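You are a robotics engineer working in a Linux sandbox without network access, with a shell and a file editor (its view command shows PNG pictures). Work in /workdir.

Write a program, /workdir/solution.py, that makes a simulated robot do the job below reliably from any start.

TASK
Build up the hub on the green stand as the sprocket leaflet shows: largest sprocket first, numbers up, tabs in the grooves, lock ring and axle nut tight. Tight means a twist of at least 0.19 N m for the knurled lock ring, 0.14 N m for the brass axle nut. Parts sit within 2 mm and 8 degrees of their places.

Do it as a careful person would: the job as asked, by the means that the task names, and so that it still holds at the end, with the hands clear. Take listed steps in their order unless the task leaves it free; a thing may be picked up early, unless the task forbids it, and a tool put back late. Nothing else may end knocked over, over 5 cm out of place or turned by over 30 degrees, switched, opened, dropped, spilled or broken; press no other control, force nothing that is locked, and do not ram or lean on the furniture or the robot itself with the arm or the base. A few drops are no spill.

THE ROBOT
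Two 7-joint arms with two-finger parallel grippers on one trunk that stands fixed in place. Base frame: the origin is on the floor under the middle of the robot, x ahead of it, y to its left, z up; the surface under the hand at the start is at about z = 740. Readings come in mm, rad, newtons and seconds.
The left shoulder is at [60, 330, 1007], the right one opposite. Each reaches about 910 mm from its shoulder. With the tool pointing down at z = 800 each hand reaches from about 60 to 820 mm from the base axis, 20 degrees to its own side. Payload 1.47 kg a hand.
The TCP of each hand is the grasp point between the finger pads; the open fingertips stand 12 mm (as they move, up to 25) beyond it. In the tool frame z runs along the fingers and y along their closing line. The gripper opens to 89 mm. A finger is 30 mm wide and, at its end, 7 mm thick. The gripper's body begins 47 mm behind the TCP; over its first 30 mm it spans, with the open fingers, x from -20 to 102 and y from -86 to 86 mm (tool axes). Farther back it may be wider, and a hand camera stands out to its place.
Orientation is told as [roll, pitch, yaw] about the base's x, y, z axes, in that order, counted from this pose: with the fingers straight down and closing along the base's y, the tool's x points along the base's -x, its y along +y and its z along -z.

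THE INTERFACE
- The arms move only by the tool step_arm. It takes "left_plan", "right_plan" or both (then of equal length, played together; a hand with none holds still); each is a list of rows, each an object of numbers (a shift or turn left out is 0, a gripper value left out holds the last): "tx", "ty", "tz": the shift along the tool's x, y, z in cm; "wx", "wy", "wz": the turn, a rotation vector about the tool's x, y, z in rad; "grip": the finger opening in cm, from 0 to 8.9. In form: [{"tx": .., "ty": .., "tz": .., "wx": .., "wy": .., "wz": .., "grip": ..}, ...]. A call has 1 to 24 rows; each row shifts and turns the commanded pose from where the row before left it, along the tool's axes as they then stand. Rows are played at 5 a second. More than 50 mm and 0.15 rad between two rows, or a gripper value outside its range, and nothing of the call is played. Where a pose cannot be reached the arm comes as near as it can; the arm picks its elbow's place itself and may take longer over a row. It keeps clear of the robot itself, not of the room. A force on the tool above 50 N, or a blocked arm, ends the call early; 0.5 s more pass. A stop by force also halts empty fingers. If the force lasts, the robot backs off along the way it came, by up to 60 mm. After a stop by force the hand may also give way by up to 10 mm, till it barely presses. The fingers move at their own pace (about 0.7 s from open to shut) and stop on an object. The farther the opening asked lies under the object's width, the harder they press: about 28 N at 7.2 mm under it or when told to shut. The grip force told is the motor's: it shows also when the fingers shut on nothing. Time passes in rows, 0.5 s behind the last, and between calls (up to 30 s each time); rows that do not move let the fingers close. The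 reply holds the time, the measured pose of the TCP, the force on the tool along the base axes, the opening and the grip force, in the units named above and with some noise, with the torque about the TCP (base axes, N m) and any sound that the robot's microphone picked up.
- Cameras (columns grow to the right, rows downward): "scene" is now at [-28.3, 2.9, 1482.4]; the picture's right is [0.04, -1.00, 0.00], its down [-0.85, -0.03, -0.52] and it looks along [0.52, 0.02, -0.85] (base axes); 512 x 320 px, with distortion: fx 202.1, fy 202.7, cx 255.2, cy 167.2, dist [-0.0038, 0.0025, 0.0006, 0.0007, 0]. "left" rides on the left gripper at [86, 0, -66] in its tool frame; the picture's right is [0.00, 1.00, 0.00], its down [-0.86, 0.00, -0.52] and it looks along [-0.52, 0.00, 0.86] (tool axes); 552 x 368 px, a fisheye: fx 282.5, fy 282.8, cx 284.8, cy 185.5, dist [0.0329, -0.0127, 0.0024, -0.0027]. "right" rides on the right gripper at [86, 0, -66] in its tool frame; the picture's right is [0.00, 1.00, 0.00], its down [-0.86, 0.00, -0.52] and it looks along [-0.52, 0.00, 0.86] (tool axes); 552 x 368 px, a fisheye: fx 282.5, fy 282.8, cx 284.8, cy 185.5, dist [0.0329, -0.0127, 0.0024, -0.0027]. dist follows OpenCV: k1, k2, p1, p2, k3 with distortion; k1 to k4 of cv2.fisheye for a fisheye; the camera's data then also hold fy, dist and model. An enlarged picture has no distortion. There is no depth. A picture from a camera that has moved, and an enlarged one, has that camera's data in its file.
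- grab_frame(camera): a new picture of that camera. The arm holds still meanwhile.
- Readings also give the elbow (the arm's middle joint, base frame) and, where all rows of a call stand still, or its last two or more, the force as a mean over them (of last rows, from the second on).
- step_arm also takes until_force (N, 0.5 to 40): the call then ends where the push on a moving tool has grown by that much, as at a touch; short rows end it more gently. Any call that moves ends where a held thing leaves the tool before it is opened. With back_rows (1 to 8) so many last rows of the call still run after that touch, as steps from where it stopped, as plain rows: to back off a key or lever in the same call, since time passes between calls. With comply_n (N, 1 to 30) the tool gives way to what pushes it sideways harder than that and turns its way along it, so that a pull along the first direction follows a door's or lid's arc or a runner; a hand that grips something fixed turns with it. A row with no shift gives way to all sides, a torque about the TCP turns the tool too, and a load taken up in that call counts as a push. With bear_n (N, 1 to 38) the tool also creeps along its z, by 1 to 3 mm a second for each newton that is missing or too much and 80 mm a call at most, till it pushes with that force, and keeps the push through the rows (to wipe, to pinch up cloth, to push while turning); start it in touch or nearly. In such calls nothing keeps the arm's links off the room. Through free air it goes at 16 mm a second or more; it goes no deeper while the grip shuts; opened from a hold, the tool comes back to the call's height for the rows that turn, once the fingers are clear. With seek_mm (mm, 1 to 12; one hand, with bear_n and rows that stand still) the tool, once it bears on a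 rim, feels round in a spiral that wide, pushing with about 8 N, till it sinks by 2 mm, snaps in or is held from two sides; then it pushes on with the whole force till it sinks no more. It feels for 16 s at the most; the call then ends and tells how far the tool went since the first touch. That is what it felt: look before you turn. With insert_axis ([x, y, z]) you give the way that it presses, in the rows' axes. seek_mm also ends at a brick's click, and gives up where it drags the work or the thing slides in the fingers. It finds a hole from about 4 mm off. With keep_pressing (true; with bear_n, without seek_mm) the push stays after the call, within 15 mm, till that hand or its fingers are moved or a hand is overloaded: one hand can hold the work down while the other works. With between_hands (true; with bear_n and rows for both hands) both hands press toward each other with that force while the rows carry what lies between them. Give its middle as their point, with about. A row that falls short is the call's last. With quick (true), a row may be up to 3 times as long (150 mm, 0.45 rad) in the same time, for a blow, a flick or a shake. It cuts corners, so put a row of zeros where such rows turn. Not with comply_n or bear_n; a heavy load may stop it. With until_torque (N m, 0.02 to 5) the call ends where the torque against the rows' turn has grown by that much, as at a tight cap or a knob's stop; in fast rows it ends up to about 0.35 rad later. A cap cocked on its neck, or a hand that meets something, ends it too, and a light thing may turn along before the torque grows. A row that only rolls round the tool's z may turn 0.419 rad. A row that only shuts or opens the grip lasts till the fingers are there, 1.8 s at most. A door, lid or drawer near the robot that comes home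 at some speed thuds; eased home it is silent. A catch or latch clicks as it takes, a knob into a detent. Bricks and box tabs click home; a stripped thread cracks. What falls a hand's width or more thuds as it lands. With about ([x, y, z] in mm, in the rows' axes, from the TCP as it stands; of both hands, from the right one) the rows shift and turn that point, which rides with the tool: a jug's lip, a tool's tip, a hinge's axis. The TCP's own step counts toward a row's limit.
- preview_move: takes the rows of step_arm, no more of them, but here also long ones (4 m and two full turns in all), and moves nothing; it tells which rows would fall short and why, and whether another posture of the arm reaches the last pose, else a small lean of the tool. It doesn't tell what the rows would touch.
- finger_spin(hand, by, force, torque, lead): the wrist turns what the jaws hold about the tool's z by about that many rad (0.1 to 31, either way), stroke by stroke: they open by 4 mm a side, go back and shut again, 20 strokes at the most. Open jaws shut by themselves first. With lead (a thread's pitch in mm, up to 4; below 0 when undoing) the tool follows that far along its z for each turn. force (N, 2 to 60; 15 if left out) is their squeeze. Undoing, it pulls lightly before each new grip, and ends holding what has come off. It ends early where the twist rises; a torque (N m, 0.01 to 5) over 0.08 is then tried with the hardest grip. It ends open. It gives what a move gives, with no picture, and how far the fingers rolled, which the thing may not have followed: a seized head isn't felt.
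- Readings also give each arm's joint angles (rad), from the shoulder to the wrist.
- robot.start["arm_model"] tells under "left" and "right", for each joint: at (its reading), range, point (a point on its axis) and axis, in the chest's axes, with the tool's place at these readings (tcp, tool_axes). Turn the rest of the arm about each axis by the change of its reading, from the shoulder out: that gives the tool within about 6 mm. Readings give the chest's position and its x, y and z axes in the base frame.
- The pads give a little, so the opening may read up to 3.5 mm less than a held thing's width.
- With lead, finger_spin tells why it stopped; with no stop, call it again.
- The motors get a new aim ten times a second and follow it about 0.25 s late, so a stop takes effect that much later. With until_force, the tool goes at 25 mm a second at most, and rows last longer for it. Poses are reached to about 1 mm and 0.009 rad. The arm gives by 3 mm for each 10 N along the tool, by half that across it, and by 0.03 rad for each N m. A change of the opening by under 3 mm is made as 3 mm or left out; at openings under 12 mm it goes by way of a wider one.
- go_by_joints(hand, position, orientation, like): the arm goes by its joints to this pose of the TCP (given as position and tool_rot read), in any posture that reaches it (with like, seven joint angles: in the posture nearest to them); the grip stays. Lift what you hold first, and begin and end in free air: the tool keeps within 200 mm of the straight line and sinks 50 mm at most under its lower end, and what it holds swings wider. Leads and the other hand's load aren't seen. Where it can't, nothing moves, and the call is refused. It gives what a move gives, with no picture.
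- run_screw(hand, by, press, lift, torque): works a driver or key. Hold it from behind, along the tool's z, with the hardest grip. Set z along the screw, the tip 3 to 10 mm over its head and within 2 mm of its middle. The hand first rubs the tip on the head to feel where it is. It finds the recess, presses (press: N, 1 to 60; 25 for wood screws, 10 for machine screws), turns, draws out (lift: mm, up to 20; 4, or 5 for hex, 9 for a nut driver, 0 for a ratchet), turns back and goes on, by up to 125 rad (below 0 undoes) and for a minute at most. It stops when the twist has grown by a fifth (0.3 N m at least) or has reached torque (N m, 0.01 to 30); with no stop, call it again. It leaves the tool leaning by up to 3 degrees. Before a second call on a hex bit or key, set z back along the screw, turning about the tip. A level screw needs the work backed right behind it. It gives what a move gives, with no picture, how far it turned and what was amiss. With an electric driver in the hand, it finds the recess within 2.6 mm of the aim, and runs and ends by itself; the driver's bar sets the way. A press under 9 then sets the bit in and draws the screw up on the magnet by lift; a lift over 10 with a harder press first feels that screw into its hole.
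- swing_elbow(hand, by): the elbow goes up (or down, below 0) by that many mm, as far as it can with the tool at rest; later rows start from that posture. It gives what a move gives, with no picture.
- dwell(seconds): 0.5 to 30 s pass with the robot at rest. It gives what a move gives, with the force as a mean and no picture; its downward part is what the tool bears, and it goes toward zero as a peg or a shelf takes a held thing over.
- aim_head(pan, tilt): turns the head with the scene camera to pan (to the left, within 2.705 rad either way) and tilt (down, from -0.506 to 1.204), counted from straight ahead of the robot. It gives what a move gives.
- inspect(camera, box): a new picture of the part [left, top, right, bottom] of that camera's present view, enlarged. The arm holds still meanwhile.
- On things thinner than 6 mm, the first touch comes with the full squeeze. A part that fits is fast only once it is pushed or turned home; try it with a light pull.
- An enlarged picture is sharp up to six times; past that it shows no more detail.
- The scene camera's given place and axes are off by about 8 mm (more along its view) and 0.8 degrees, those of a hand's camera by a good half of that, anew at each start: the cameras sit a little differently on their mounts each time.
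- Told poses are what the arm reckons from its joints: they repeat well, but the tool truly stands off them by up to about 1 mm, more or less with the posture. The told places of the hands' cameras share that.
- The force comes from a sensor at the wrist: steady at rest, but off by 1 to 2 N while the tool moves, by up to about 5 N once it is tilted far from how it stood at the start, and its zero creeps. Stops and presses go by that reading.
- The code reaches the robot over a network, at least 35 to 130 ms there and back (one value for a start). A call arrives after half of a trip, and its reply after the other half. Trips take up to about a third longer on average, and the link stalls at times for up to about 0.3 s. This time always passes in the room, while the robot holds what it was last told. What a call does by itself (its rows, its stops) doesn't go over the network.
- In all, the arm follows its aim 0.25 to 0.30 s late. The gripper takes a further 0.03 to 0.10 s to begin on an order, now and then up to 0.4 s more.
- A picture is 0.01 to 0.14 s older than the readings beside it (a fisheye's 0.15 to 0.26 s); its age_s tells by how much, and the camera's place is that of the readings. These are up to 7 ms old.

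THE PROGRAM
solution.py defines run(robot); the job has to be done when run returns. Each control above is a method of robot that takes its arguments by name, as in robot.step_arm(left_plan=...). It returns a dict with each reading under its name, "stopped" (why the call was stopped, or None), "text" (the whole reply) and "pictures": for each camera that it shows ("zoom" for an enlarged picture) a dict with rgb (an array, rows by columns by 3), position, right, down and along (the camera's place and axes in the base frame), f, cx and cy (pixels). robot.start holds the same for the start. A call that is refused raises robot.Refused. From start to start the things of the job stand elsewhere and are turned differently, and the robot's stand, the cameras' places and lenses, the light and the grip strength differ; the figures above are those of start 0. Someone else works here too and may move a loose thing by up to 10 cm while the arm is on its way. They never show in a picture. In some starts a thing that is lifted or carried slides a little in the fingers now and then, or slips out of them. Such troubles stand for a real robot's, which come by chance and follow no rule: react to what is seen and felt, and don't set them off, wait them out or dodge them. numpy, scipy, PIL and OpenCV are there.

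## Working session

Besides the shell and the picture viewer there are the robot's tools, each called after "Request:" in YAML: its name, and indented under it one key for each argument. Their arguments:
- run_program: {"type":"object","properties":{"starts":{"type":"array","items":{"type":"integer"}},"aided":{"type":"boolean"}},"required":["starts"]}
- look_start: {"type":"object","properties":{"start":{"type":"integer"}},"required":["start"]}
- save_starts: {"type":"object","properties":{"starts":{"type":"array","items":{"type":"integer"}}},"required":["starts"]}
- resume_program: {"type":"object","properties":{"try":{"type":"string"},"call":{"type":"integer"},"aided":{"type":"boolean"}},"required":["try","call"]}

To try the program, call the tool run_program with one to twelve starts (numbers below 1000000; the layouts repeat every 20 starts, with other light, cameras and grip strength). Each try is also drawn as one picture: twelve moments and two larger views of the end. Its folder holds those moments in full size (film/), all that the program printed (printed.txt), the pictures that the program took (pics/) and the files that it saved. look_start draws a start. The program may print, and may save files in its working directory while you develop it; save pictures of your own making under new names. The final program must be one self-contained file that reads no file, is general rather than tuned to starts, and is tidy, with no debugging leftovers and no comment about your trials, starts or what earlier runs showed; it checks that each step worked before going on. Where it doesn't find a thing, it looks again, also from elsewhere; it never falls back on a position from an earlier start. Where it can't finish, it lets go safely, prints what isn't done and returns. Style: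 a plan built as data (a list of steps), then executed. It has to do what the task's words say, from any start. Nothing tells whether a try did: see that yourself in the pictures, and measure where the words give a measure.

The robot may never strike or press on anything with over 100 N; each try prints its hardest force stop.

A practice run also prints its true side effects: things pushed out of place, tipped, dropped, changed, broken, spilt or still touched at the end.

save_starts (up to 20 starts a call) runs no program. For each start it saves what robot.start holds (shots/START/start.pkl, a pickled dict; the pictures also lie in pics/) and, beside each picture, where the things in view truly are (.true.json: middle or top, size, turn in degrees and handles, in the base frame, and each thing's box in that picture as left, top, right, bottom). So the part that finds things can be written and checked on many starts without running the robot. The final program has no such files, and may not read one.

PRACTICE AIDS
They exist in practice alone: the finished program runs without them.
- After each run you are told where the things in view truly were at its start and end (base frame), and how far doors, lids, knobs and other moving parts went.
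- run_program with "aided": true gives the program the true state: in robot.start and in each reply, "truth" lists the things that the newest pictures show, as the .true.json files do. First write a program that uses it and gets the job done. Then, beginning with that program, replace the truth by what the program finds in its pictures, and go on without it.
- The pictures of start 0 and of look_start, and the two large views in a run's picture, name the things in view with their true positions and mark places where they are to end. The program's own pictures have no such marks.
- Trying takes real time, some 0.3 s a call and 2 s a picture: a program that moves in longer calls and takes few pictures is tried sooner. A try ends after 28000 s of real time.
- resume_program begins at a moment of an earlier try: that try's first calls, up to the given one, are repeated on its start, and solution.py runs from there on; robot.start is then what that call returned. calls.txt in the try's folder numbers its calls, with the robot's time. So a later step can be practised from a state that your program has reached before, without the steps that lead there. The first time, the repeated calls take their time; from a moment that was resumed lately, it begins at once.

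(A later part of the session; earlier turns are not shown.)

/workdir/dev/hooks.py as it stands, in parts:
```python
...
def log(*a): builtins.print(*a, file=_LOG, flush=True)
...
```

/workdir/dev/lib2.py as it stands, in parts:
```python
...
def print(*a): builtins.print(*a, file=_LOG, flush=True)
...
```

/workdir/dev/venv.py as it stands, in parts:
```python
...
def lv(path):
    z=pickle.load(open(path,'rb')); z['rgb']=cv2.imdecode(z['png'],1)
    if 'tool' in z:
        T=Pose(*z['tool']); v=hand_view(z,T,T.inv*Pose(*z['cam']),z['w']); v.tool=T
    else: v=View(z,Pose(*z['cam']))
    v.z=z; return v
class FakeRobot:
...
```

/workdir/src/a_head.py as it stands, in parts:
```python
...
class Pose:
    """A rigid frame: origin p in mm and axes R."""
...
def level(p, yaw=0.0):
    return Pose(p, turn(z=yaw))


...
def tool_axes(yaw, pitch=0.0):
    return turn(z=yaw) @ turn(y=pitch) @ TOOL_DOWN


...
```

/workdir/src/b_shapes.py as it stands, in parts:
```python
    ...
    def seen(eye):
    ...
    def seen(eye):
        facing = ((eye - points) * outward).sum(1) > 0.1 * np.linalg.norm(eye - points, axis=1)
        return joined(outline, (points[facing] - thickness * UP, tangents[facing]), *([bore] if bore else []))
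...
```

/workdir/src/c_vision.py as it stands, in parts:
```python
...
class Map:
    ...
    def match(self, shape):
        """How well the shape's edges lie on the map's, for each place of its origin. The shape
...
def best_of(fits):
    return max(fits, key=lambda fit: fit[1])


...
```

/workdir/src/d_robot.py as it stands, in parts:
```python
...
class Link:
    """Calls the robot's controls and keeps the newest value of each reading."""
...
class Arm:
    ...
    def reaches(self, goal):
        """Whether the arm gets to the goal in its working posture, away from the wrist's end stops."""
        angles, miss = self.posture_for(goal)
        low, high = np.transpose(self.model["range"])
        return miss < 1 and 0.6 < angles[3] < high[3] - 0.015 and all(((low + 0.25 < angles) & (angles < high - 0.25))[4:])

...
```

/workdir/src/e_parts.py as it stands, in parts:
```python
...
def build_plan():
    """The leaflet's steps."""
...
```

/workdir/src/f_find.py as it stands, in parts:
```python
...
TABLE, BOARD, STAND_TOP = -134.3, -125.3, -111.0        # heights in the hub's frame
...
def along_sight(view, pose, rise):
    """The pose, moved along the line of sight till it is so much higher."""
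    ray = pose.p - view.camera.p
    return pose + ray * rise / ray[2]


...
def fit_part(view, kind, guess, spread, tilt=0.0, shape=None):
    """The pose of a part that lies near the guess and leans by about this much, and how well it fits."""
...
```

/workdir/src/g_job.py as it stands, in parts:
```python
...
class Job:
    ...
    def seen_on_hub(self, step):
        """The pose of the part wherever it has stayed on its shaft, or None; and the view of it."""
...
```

```bash
cd /workdir; cat > dev/e20.py <<'E'
exec(open('dev/venv.py').read())
import re
d=sys.argv[1]
L=open(d+'/log.txt').read().split('\n')
kinds=list(dict.fromkeys(s.kind for s in build_plan()))
hubz=[float(re.findall(r'-?\d+\.?\d*',l)[2]) for l in L if 'head error' in l][0]
class J: hub=Pose([0,0,hubz])
note=lambda *a: None
n=0; seen=set()
for l in L:
    m=re.match(r'# ?(\d+)',l)
    if m: n=int(m[1])
    m=re.match(r'   \* look (.*?) \[(.*?)\] .* (\S+)$',l)
    if m and m[1] not in seen:
        seen.add(m[1])
        v=lv(f'{d}/v{n+1:03d}.pkl'); P=np.array(m[2].split(),float); t=time.time(); out=[]
        true=[k for k in kinds if k.name==m[1]][0]
        for k in kinds:
            if k.radius>true.radius+8: out.append('  - '); continue
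            tops=[BOARD+k.perch,BOARD+k.height,TABLE+k.height]
            gs=[along_sight(v,level(P),hubz+top-P[2]) for top in tops]
            s=best_of(fit_part(v,k,g,20) for g in gs)[1]
            out.append(f'{s:.2f}'+('*' if k is true else ''))
        print(f'{m[1][:8]:8}',*out,round(time.time()-t),flush=True)
print([k.name[:5] for k in kinds])
E
python3 dev/e20.py runs/031_start5; grep -h '\* look' runs/031_start*/log.txt | awk '{k=$3; a[k]=a[k]" "$NF} END{for(k in a) print k, a[k]}'
```

```text
sleeve     -    -    -    -    -    -    -    -    -    -    -  0.87* 0.45 0
spoke gu 0.87* 0.37 0.47 0.26 0.30 0.41 0.40 0.51 0.45 0.44 0.26 0.27 0.18 7
28-tooth 0.53 0.89* 0.44 0.41 0.41 0.41 0.46 0.53 0.58 0.55 0.37 0.20 0.31 7
spacer r   -    -  0.89*   -    -    -    -    -  0.34 0.40 0.38 0.17 0.24 2
24-tooth   -    -  0.40 0.89* 0.37 0.39 0.46 0.49 0.52 0.53 0.37 0.20 0.25 5
21-tooth   -    -  0.75 0.38 0.82* 0.28 0.35 0.42 0.42 0.38 0.39 0.25 0.30 6
19-tooth   -    -  0.43   -  0.35 0.84* 0.29 0.40 0.45 0.43 0.40 0.22 0.24 4
17-tooth   -    -  0.43   -    -  0.22 0.83* 0.25 0.34 0.36 0.34 0.27 0.20 4
15-tooth   -    -  0.43   -    -    -  0.30 0.85* 0.38 0.36 0.33 0.21 0.21 3
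13-tooth   -    -  0.40   -    -    -    -  0.31 0.85* 0.32 0.31 0.21 0.21 2
12-tooth   -    -  0.48   -    -    -    -  0.31 0.33 0.81* 0.43 0.19 0.17 2
lock rin   -    -  0.31   -    -    -    -    -  0.31 0.31 0.72* 0.23 0.21 1
axle nut   -    -    -    -    -    -    -    -    -    -    -  0.50 0.97* 0
['spoke', '28-to', 'space', '24-to', '21-to', '19-to', '17-to', '15-to', '13-to', '12-to', 'lock ', 'sleev', 'axle ']
lock  0.7 0.72
15-tooth  0.83 0.83 0.85 0.85
spacer  0.92 0.91 0.91 0.73 0.72 0.72 0.73 0.91 0.92 0.91 0.7 0.67 0.73 0.7 0.89 0.9 0.9 0.69 0.71 0.68 0.73 0.88 0.89 0.88 0.85 0.74 0.69 0.73
28-tooth  0.9 0.91 0.89 0.89
axle  0.93 0.97
17-tooth  0.81 0.85 0.84 0.83
19-tooth  0.81 0.83 0.84 0.84
21-tooth  0.81 0.84 0.81 0.82
spoke  0.89 0.89 0.89 0.87
13-tooth  0.84 0.88 0.86 0.85
sleeve  0.69 0.87 0.66
12-tooth  0.87 0.81
24-tooth  0.91 0.92 0.9 0.83 0.89
```

```bash
cd /workdir; cat > dev/e21.py <<'E'
exec(open('dev/venv.py').read())
import re
d=sys.argv[1]
L=open(d+'/log.txt').read().split('\n')
plan=build_plan()
l=[l for l in L if 'head error' in l][0]
nums=[float(x) for x in re.findall(r'-?\d+\.?\d*',l)]
bench=level(nums[:3],nums[3])
n=0; res=[]
def note(*a): res.append(a)
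class A:
    def look(s,*a): return s.v
job=Job.__new__(Job); job.working=A()
for l in L:
    m=re.match(r'# ?(\d+)',l)
    if m: n=int(m[1])
    m=re.match(r'   \* ===== (\d+)',l)
    if m: k=int(m[1])
    m=re.match(r'   \* hub \[(.*?)\] \S+$',l)
    if m: hub=bench+np.array(m[1].split(),float)
    if l.startswith('   * seat') and k+1<len(plan):
        job.working.v=lv(f'{d}/v{n+1:03d}.pkl'); job.hubs={job.working:hub}; t=time.time()
        job.seen_on_hub(plan[k+1]); r=res[-1]
        print(k,'true',l.split()[-1],'| absent',r[1][:8],r[2].round(1),round(r[3]),round(r[5],2),round(time.time()-t),flush=True)
E
python3 dev/e21.py runs/031_start5;  grep -h '\* seat' runs/031_start*/log.txt | awk '{k=$3; a[k]=a[k]" "$NF} END{for(k in a) print k, a[k]}'
```

```text
0 true 0.89 | absent 28-tooth [ 0.  -1.1 15.2] 1 0.52 28
1 true 0.84 | absent spacer r [2.3 2.1 2.1] 11 0.68 1
2 true 0.81 | absent 24-tooth [-0.4 -1.2  1.4] 10 0.27 24
3 true 0.68 | absent spacer r [-0.9  0.9 14.7] 1 0.57 1
4 true 0.82 | absent 21-tooth [-0.2  0.9 22.8] 12 0.27 22
5 true 0.72 | absent spacer r [-1.4  3.4 20.7] 11 0.53 1
6 true 0.79 | absent 19-tooth [0.4 1.5 0.6] 1 0.27 20
7 true 0.85 | absent spacer r [-0.7 -0.5 21.6] 12 0.38 1
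8 true 0.8 | absent 17-tooth [ 0.6 -0.8 13.5] 0 0.3 14
9 true 0.72 | absent spacer r [1.6 2.7 9. ] 11 0.37 1
10 true 0.82 | absent 15-tooth [ 0.6 -1.2  8.4] 1 0.28 12
11 true 0.83 | absent spacer r [-0.6 -0.5  6.1] 0 0.37 1
12 true 0.78 | absent 13-tooth [ 0.7 -1.9  2.4] 1 0.31 8
13 true 0.83 | absent spacer r [ 0.8 -0.3  0.9] 3 0.36 1
14 true 0.8 | absent 12-tooth [0.  1.5 0.2] 0 0.43 6
15 true 0.84 | absent lock rin [ 0.7 -2.3 -1.1] 2 0.28 1
16 true 0.7 | absent sleeve [-2.   1.  22.1] 10 0.26 1
17 true 0.75 | absent axle nut [ 0.4 -1.5 -0.5] 0 0.34 3
lock  0.71 0.7
15-tooth  0.76 0.8 0.8 0.83
spacer  0.85 0.85 0.83 0.79 0.78 0.77 0.82 0.89 0.86 0.78 0.75 0.73 0.82 0.83 0.84 0.88 0.88 0.86 0.81 0.81 0.82 0.79 0.8 0.82 0.78 0.8
28-tooth  0.77 0.85 0.87 0.84
axle  0.88 0.89
17-tooth  0.69 0.74 0.73 0.72
19-tooth  0.8 0.78 0.83 0.85
21-tooth  0.75 0.82 0.75 0.72
spoke  0.87 0.88 0.88 0.89
13-tooth  0.82 0.73 0.79 0.83
sleeve  0.7 0.75
12-tooth  0.84 0.84
24-tooth  0.69 0.67 0.74 0.68
```

```bash
cd /workdir; grep -h '\* seat' runs/031_start*/log.txt | sed -E 's/.*seat ([a-z0-9]*)[^[]*\[ *\S+ +\S+ +(\S+) *\] (\S+) (\S+) .*/\1 \2 \3 \4/' | awk '{k=$1; z[k]=z[k]" "$2; t[k]=t[k]" "$3} END{for(k in z) print k, "z",z[k], "| tilt", t[k]}'; grep -h '\* grasp' runs/031_start*/log.txt | awk '{printf "%s ",$NF}'; echo; grep -h '\* again' runs/031_start*/log.txt | awk '{print $NF}' | sort | head -5 | tr '\n' ' ';  grep -h '\* held' runs/031_start*/log.txt | awk '{print $NF}' | sort | head -5| tr '\n' ' '; for s in 3 5; do grep '\*' runs/031_start$s/log.txt | awk '/=====/{k=$3} (k==15||k==13)&&/peck|rim|=====/' | sed -E 's/.*peck \[[^]]*\] (T|F)[a-z]* //; s/  +/ /g; s/\[ /[/g; s/ \]/]/g; s/([0-9]\.[0-9])[0-9]+([] ])/\1\2/g' | tr '\n' ' '; done
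```

```text
lock z  0.54 0.68 | tilt  0.08 0.04
17 z  0.09 0.24 0.32 -0.25 | tilt  0.23 0.19 0.21 0.3
spacer z  0.07 0.41 0.3 -0.12 -0.13 -0.11 -0.43 0.44 0.56 -0.11 -0.21 0.31 -0.16 0.18 0.01 -0.05 -0.19 -0.04 -0.26 -0.61 -0.45 -0.64 0.12 0.28 -0.04 -0.07 | tilt  0.16 0.31 0.22 0.1 0.15 0.05 0.13 0.35 0.53 0.25 0.07 0.16 0.86 1.0 0.37 0.14 0.14 0.13 0.22 0.59 0.25 0.47 0.22 0.26 0.15 0.23
19 z  0.2 -0.03 0.18 0.24 | tilt  0.42 0.21 0.09 0.12
28 z  -0.15 -0.39 -0.36 -0.69 | tilt  0.83 0.4 0.54 0.95
axle z  -0.46 -0.64 | tilt  0.82 0.77
12 z  0.36 0.25 | tilt  0.11 0.14
21 z  -0.2 0.06 0.12 0.06 | tilt  0.2 0.2 0.17 0.29
13 z  0.26 0.21 0.41 0.49 | tilt  0.41 0.14 0.13 0.08
spoke z  -0.03 0.13 -0.09 -0.43 | tilt  0.25 0.35 0.05 0.17
15 z  0.42 -0.07 0.26 0.27 | tilt  0.49 0.22 0.09 0.03
24 z  -0.5 -0.16 -0.22 -0.09 | tilt  0.9 0.57 0.52 0.6
sleeve z  -1.71 -1.16 | tilt  0.61 2.04
12 12 12 12 12 12 12 12 12 12 12 12 12 12 12 12 12 12 12 12 12 12 12 12 12 12 12 12 12 12 12 12 12 12 12 12 12 12 12 12 12 12 12 12 12 12 12 12 12 12 12 12 12 12 12 12 12 12 12 12 12 12 12 12 12 12 12 12 12 12 
0.37 0.63 0.65 0.66 0.66 0.58 0.66 0.67 0.67 0.68  * ===== 13 13-tooth sprocket [-0.2 -0.1 -3.9]  * ===== 15 12-tooth sprocket  * rim [0.2 -0.2 1.1] [0.0 0.3 0.2] [-0.0 -0.6 0.9] [-0.9 -0.4 2.3] [0.2 0.5 0.2] [1.1 0.3 1.1] [0.1 0.3 0.9] [0.0 -0.4 1.1] [1.0 -0.2 1.4] [0.0 1.4 1.0] [-0.3 0.6 0.2] [-0.1 0.7 0.1] [0.3 0.7 0.3]  * rim [-0.5 -0.1 1.4] [0.2 -0.1 0.0] [-0.7 0.1 1.1] [1.0 0.0 1.3] [0.9 -0.2 1.0] [0. -0.7 2.1] [-0.2 0.3 -0.0]  * ===== 13 13-tooth sprocket [0.3 0.1 1.0] [0.2 0.2 1.0] [-0.9 -0.4 1.1] [-0.2 0.2 1.1] [-0.2 -0.7 1.1] [-0.2 -0.6 1.2] [-0.1 0.3 0.9] [-0.2 -0.2 1.1] [0.5 -0.3 1.1] [0.6 -0.1 1.1] [-0.2 -0.0 0.9] [-0.0 0.1 1.2] [0.1 0.0 1.0] [-0.3 0.0 0.5] [0.0 -0.9 1.1] [-0.8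 0.0 1.1] [-0.3 -0.0 -2.4]  * ===== 15 12-tooth sprocket  * rim [-0. 0.2 1.2] [0.0 0.2 -0.5] 
```

```bash
cd /workdir; grep -hE '\* (thread|spun)' runs/031_start[35]/log.txt | cut -c6-90; cat > dev/e22.py <<'E'
exec(open('dev/venv.py').read())
link=Link(FakeRobot(0))
for hub in ((385,-90),(435,-40),(535,60),(385,60),(535,-90)):
    for name in ('left','right'):
        arm=Arm(link,name); out=[]
        for h in np.arange(-0.7,5.5,0.26):
            R=tool_axes(arm.side*h,-math.pi/2)
            ok=all(arm.reaches(Pose(np.array([*hub,z])-R[:,2]*20,R)) for z in (905,940))
            if ok: out.append(round(h,1))
        print(hub,name,out)
print(np.array(arm.model['range']))
E
python3 dev/e22.py; ls shots; python3 -c "
import json,glob
for s in (16,14):
    for f in glob.glob(f'/workdir/shots/{s}/pics/*scene.true.json'):
        d=json.load(open(f)); print(s,str(d)[:400])
"
```

```text
thread [0.   0.04 4.46] 0.75
spun 2.89 [0.57 0.81 2.36] the twist at the wrist rose to the torque asked for
thread [ 0.06  0.15 28.84] 23.8
spun 3.08 [ 0.07  0.61 26.05] None
spun 5.86 [ 0.37  0.28 24.15] the twist at the wrist rose to the torque asked for
thread [0.34 0.09 4.51] 0.75
spun 2.97 [-0.04  0.49  0.81] the twist at the wrist rose to the torque asked for
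thread [-0.25  0.01 29.05] 23.8
spun 3.08 [-0.54  0.92 26.05] None
spun 6.0 [ 0.11  0.59 23.05] None
spun 6.01 [ 0.53  0.6  23.15] the twist at the wrist rose to the torque asked for
(385, -90) left [np.float64(-0.7), np.float64(-0.4), np.float64(-0.2), np.float64(0.1), np.float64(0.3), np.float64(0.6), np.float64(0.9), np.float64(3.5), np.float64(3.7), np.float64(4.0), np.float64(4.2), np.float64(4.5), np.float64(4.8), np.float64(5.0)]
(385, -90) right [np.float64(-0.4), np.float64(-0.2), np.float64(0.1), np.float64(0.3), np.float64(0.6), np.float64(0.9), np.float64(1.1), np.float64(1.4), np.float64(1.6), np.float64(1.9), np.float64(3.2), np.float64(3.5), np.float64(3.7), np.float64(4.0), np.float64(4.2), np.float64(4.5), np.float64(4.8), np.float64(5.0), np.float64(5.3)]
(435, -40) left [np.float64(-0.4), np.float64(-0.2), np.float64(0.1), np.float64(0.3), np.float64(0.6), np.float64(0.9), np.float64(1.1), np.float64(3.7), np.float64(4.0), np.float64(4.2), np.float64(4.5), np.float64(4.8), np.float64(5.0), np.float64(5.3)]
(435, -40) right [np.float64(-0.4), np.float64(-0.2), np.float64(0.1), np.float64(0.3), np.float64(0.6), np.float64(0.9), np.float64(1.1), np.float64(1.4), np.float64(3.5), np.float64(3.7), np.float64(4.0), np.float64(4.2), np.float64(4.5), np.float64(4.8), np.float64(5.0), np.float64(5.3)]
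(535, 60) left [np.float64(-0.2), np.float64(0.1), np.float64(0.3), np.float64(0.6), np.float64(0.9), np.float64(1.1), np.float64(1.4), np.float64(4.0), np.float64(4.2), np.float64(4.5), np.float64(4.8), np.float64(5.0), np.float64(5.3)]
(535, 60) right [np.float64(-0.4), np.float64(-0.2), np.float64(0.1), np.float64(0.3), np.float64(0.6), np.float64(0.9), np.float64(4.0), np.float64(4.2), np.float64(4.5), np.float64(4.8), np.float64(5.0), np.float64(5.3)]
(385, 60) left [np.float64(-0.4), np.float64(-0.2), np.float64(0.1), np.float64(0.3), np.float64(0.6), np.float64(0.9), np.float64(1.1), np.float64(1.4), np.float64(1.6), np.float64(3.2), np.float64(3.5), np.float64(3.7), np.float64(4.0), np.float64(4.2), np.float64(4.5), np.float64(4.8), np.float64(5.0), np.float64(5.3)]
(385, 60) right [np.float64(-0.7), np.float64(-0.4), np.float64(-0.2), np.float64(0.1), np.float64(0.3), np.float64(0.6), np.float64(0.9), np.float64(1.1), np.float64(3.5), np.float64(3.7), np.float64(4.0), np.float64(4.2), np.float64(4.5), np.float64(4.8), np.float64(5.0)]
(535, -90) left [np.float64(-0.4), np.float64(-0.2), np.float64(0.1), np.float64(0.3), np.float64(0.6), np.float64(0.9), np.float64(4.0), np.float64(4.2), np.float64(4.5), np.float64(4.8), np.float64(5.0), np.float64(5.3)]
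(535, -90) right [np.float64(-0.7), np.float64(-0.2), np.float64(0.1), np.float64(0.3), np.float64(0.6), np.float64(0.9), np.float64(1.1), np.float64(1.4), np.float64(4.0), np.float64(4.2), np.float64(4.5), np.float64(4.8), np.float64(5.0), np.float64(5.3)]
[[-3.05  3.05]
 [-2.02  2.06]
 [-3.05  3.05]
 [-0.05  3.16]
 [-3.05  3.05]
 [-1.66  3.11]
 [-3.05  3.05]]
0
1
10
11
12
13
14
15
16
17
18
19
2
3
4
5
6
7
8
9
16 {'time_s': 0.0, 'things': [{'name': 'spoke guard', 'centre': [518.0, 270.0, 762.0], 'size': [124.0, 124.0, 2.0], 'yaw': -90.0, 'tilt': 0, 'foot_top_z': [761.0, 763.0], 'box': [118, 127, 158, 160]}, {'name': 'twenty-eight-tooth sprocket', 'centre': [522.0, 120.0, 762.0], 'size': [118.0, 118.0, 2.0], 'yaw': -90.0, 'tilt': 0, 'foot_top_z': [761.0, 763.0], 'box': [168, 122, 206, 152]}, {'name': 'space
14 {'time_s': 0.0, 'things': [{'name': 'spoke guard', 'centre': [468.0, 320.0, 762.0], 'size': [124.0, 124.0, 2.0], 'yaw': -90.0, 'tilt': 0, 'foot_top_z': [761.0, 763.0], 'box': [179, 126, 208, 150]}, {'name': 'twenty-eight-tooth sprocket', 'centre': [472.0, 170.0, 762.0], 'size': [118.0, 118.0, 2.0], 'yaw': -90.0, 'tilt': 0, 'foot_top_z': [761.0, 763.0], 'box': [215, 129, 243, 153]}, {'name': 'space
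```

```bash
cd /workdir; sed -i 's/,-math.pi\/2)/,math.pi\/2)/; s/out.append(round(h,1))/out.append(float(round(h,1)))/; /range.\])/d' dev/e22.py; python3 dev/e22.py
```

```text
(385, -90) left [0.3, 0.6, 0.9, 1.1, 1.4, 3.2, 3.5, 3.7, 4.0]
(385, -90) right [0.1, 0.3, 0.6, 0.9, 1.1, 1.4, 3.7, 4.0, 4.2, 4.5, 4.8, 5.0]
(435, -40) left [0.6, 0.9, 1.1, 1.4, 1.6, 3.2, 3.5, 3.7, 4.0, 4.2]
(435, -40) right [0.3, 0.6, 0.9, 1.1, 1.4, 1.6, 3.5, 3.7, 4.0, 4.2, 4.5]
(535, 60) left [0.9, 1.1, 1.4, 1.6, 1.9, 3.5, 3.7, 4.0, 4.2, 4.5]
(535, 60) right [0.9, 1.1, 1.4, 1.6, 1.9, 3.2, 3.5, 3.7, 4.0]
(385, 60) left [0.1, 0.3, 0.6, 0.9, 1.1, 1.4, 3.5, 3.7, 4.0, 4.2, 4.5, 4.8]
(385, 60) right [0.3, 0.6, 0.9, 1.1, 1.4, 3.2, 3.5, 3.7, 4.0, 4.2]
(535, -90) left [0.9, 1.1, 1.4, 1.6, 1.9, 3.2, 3.5, 3.7, 4.0]
(535, -90) right [0.9, 1.1, 1.4, 1.6, 1.9, 3.5, 3.7, 4.0, 4.2, 4.5]
```

```bash
cd /workdir; cat > dev/e23.py <<'E'
exec(open('dev/venv.py').read())
spots = np.mgrid[-2.5:2.55:0.1, -2.5:2.55:0.1].reshape(2, -1).T
def new(pecks,s2=1.2,p=0.85,w=0.4,zs=0.35):
    apart = np.linalg.norm(spots[:, None] - pecks[:, :2], axis=2)
    cost = 5*np.log(1+(spots ** 2).sum(1)/s2) - 2 * np.log(1 - p * np.exp(-(apart / w) ** 2)).sum(1)
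    rise=np.minimum(apart,2); rise=rise-rise.mean(1,keepdims=True); h=pecks[:,2]-pecks[:,2].mean()
    slope=np.clip(rise@h/((rise**2).sum(1)+0.1),0,1)[:,None]
    cost+=((h-slope*rise)**2).sum(1)/zs**2
    return spots[cost.argmin()]
def plain(pecks,s2=1.2,p=0.85,w=0.4):
    apart = np.linalg.norm(spots[:, None] - pecks[:, :2], axis=2)
    cost = 5*np.log(1+(spots ** 2).sum(1)/s2) - 2 * np.log(1 - p * np.exp(-(apart / w) ** 2)).sum(1)
    return spots[cost.argmin()]
rng=np.random.default_rng(0)
for name,cap,slope,off in (('flat',0.25,0,0.3),('flat',0.25,0,0.9),('flat',0.35,0,1.4),('slope',0.45,1,0.9),('slope',0.45,1,1.8),('slope',0.35,.4,1.2)):
    out=[]
    for f in (likeliest_axis,new,plain,lambda p:new(p,w=0.33,p=0.8)):
        N=[]
        for t in range(120):
            a=rng.uniform(0,6.28); c=off*np.array([np.cos(a),np.sin(a)]); shift=np.zeros(2); P=[]
            while len(P)<40:
                q=shift+rng.normal(0,0.25,2); d=np.linalg.norm(q-c)
                if d<cap: break
                P.append([*(q+rng.normal(0,0.07,2)),slope*min(d,2)+rng.normal(0,0.15+0.15*slope)]); shift=f(np.array(P))
            N.append(len(P)+1)
        out.append(f'{np.mean(N):5.1f}/{np.percentile(N,95):3.0f}')
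    print(name,cap,off,*out,flush=True)
E
python3 dev/e23.py; grep -h -A14 'head error' runs/031_start1/log.txt | cut -c6-150 | tail -14; python3 -c "
exec(open('dev/venv.py').read())
print(lv('runs/031_start5/v217.pkl').rgb.shape, lv('runs/031_start5/h004.pkl').rgb.shape)"
```

```text
flat 0.25 0.3  13.1/ 41   9.9/ 41   8.9/ 41   6.9/ 41
flat 0.25 0.9  30.3/ 41  22.6/ 41  24.5/ 41  20.3/ 41
flat 0.35 1.4  36.2/ 41  28.8/ 41  29.1/ 41  34.1/ 41
slope 0.45 0.9   5.4/ 10   5.6/  9   8.2/ 14   6.0/ 11
slope 0.45 1.8  10.9/ 18  10.8/ 16  37.0/ 41  12.2/ 18
slope 0.35 1.2  13.2/ 33  12.5/ 22  22.8/ 41  13.8/ 22
13-tooth sprocket 0.89[-124.   -2.] 0.43[ -11. -251.] 0.29[-120. -155.] 0.29[-115. -223.]
15-tooth sprocket 0.88[   3. -153.] 0.40[-127.   -2.] 0.28[ -15. -247.] 0.27[-130.   81.]
spacer ring 0.88[-131.  150.] 0.87[-119. -153.] 0.87[-138.  220.] 0.87[-102. -291.] 0.87[-116. -222.] 0.86[-130.   81.] 0.86[-127.  -85.]
spoke guard 0.84[ 81. 311.]
17-tooth sprocket 0.78[-42. 180.] 0.34[   7. -153.] 0.32[-123.   -2.] 0.29[ -13. -251.]
lock ring 0.77[ -21. -346.]
19-tooth sprocket 0.77[ 105. -173.]
21-tooth sprocket 0.76[-79. 305.] 0.28[ 109. -173.]
axle nut 0.74[-106. -360.] 0.46[-59.  97.] 0.27[229. 281.] 0.25[ 213. -181.] 0.16[178.  43.]
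12-tooth sprocket 0.67[ -13. -250.] 0.30[-118. -154.] 0.29[-122.   -3.] 0.29[-129.   81.]
24-tooth sprocket 0.53[  97. -305.]
28-tooth sprocket 0.51[ 86. 161.]
sleeve 0.37[-118.  390.] 0.27[ 47. -48.] 0.21[186. 297.] 0.16[192. 244.] 0.15[185. 273.]
every row is in reach
(552, 552, 3) (320, 512, 3)
```

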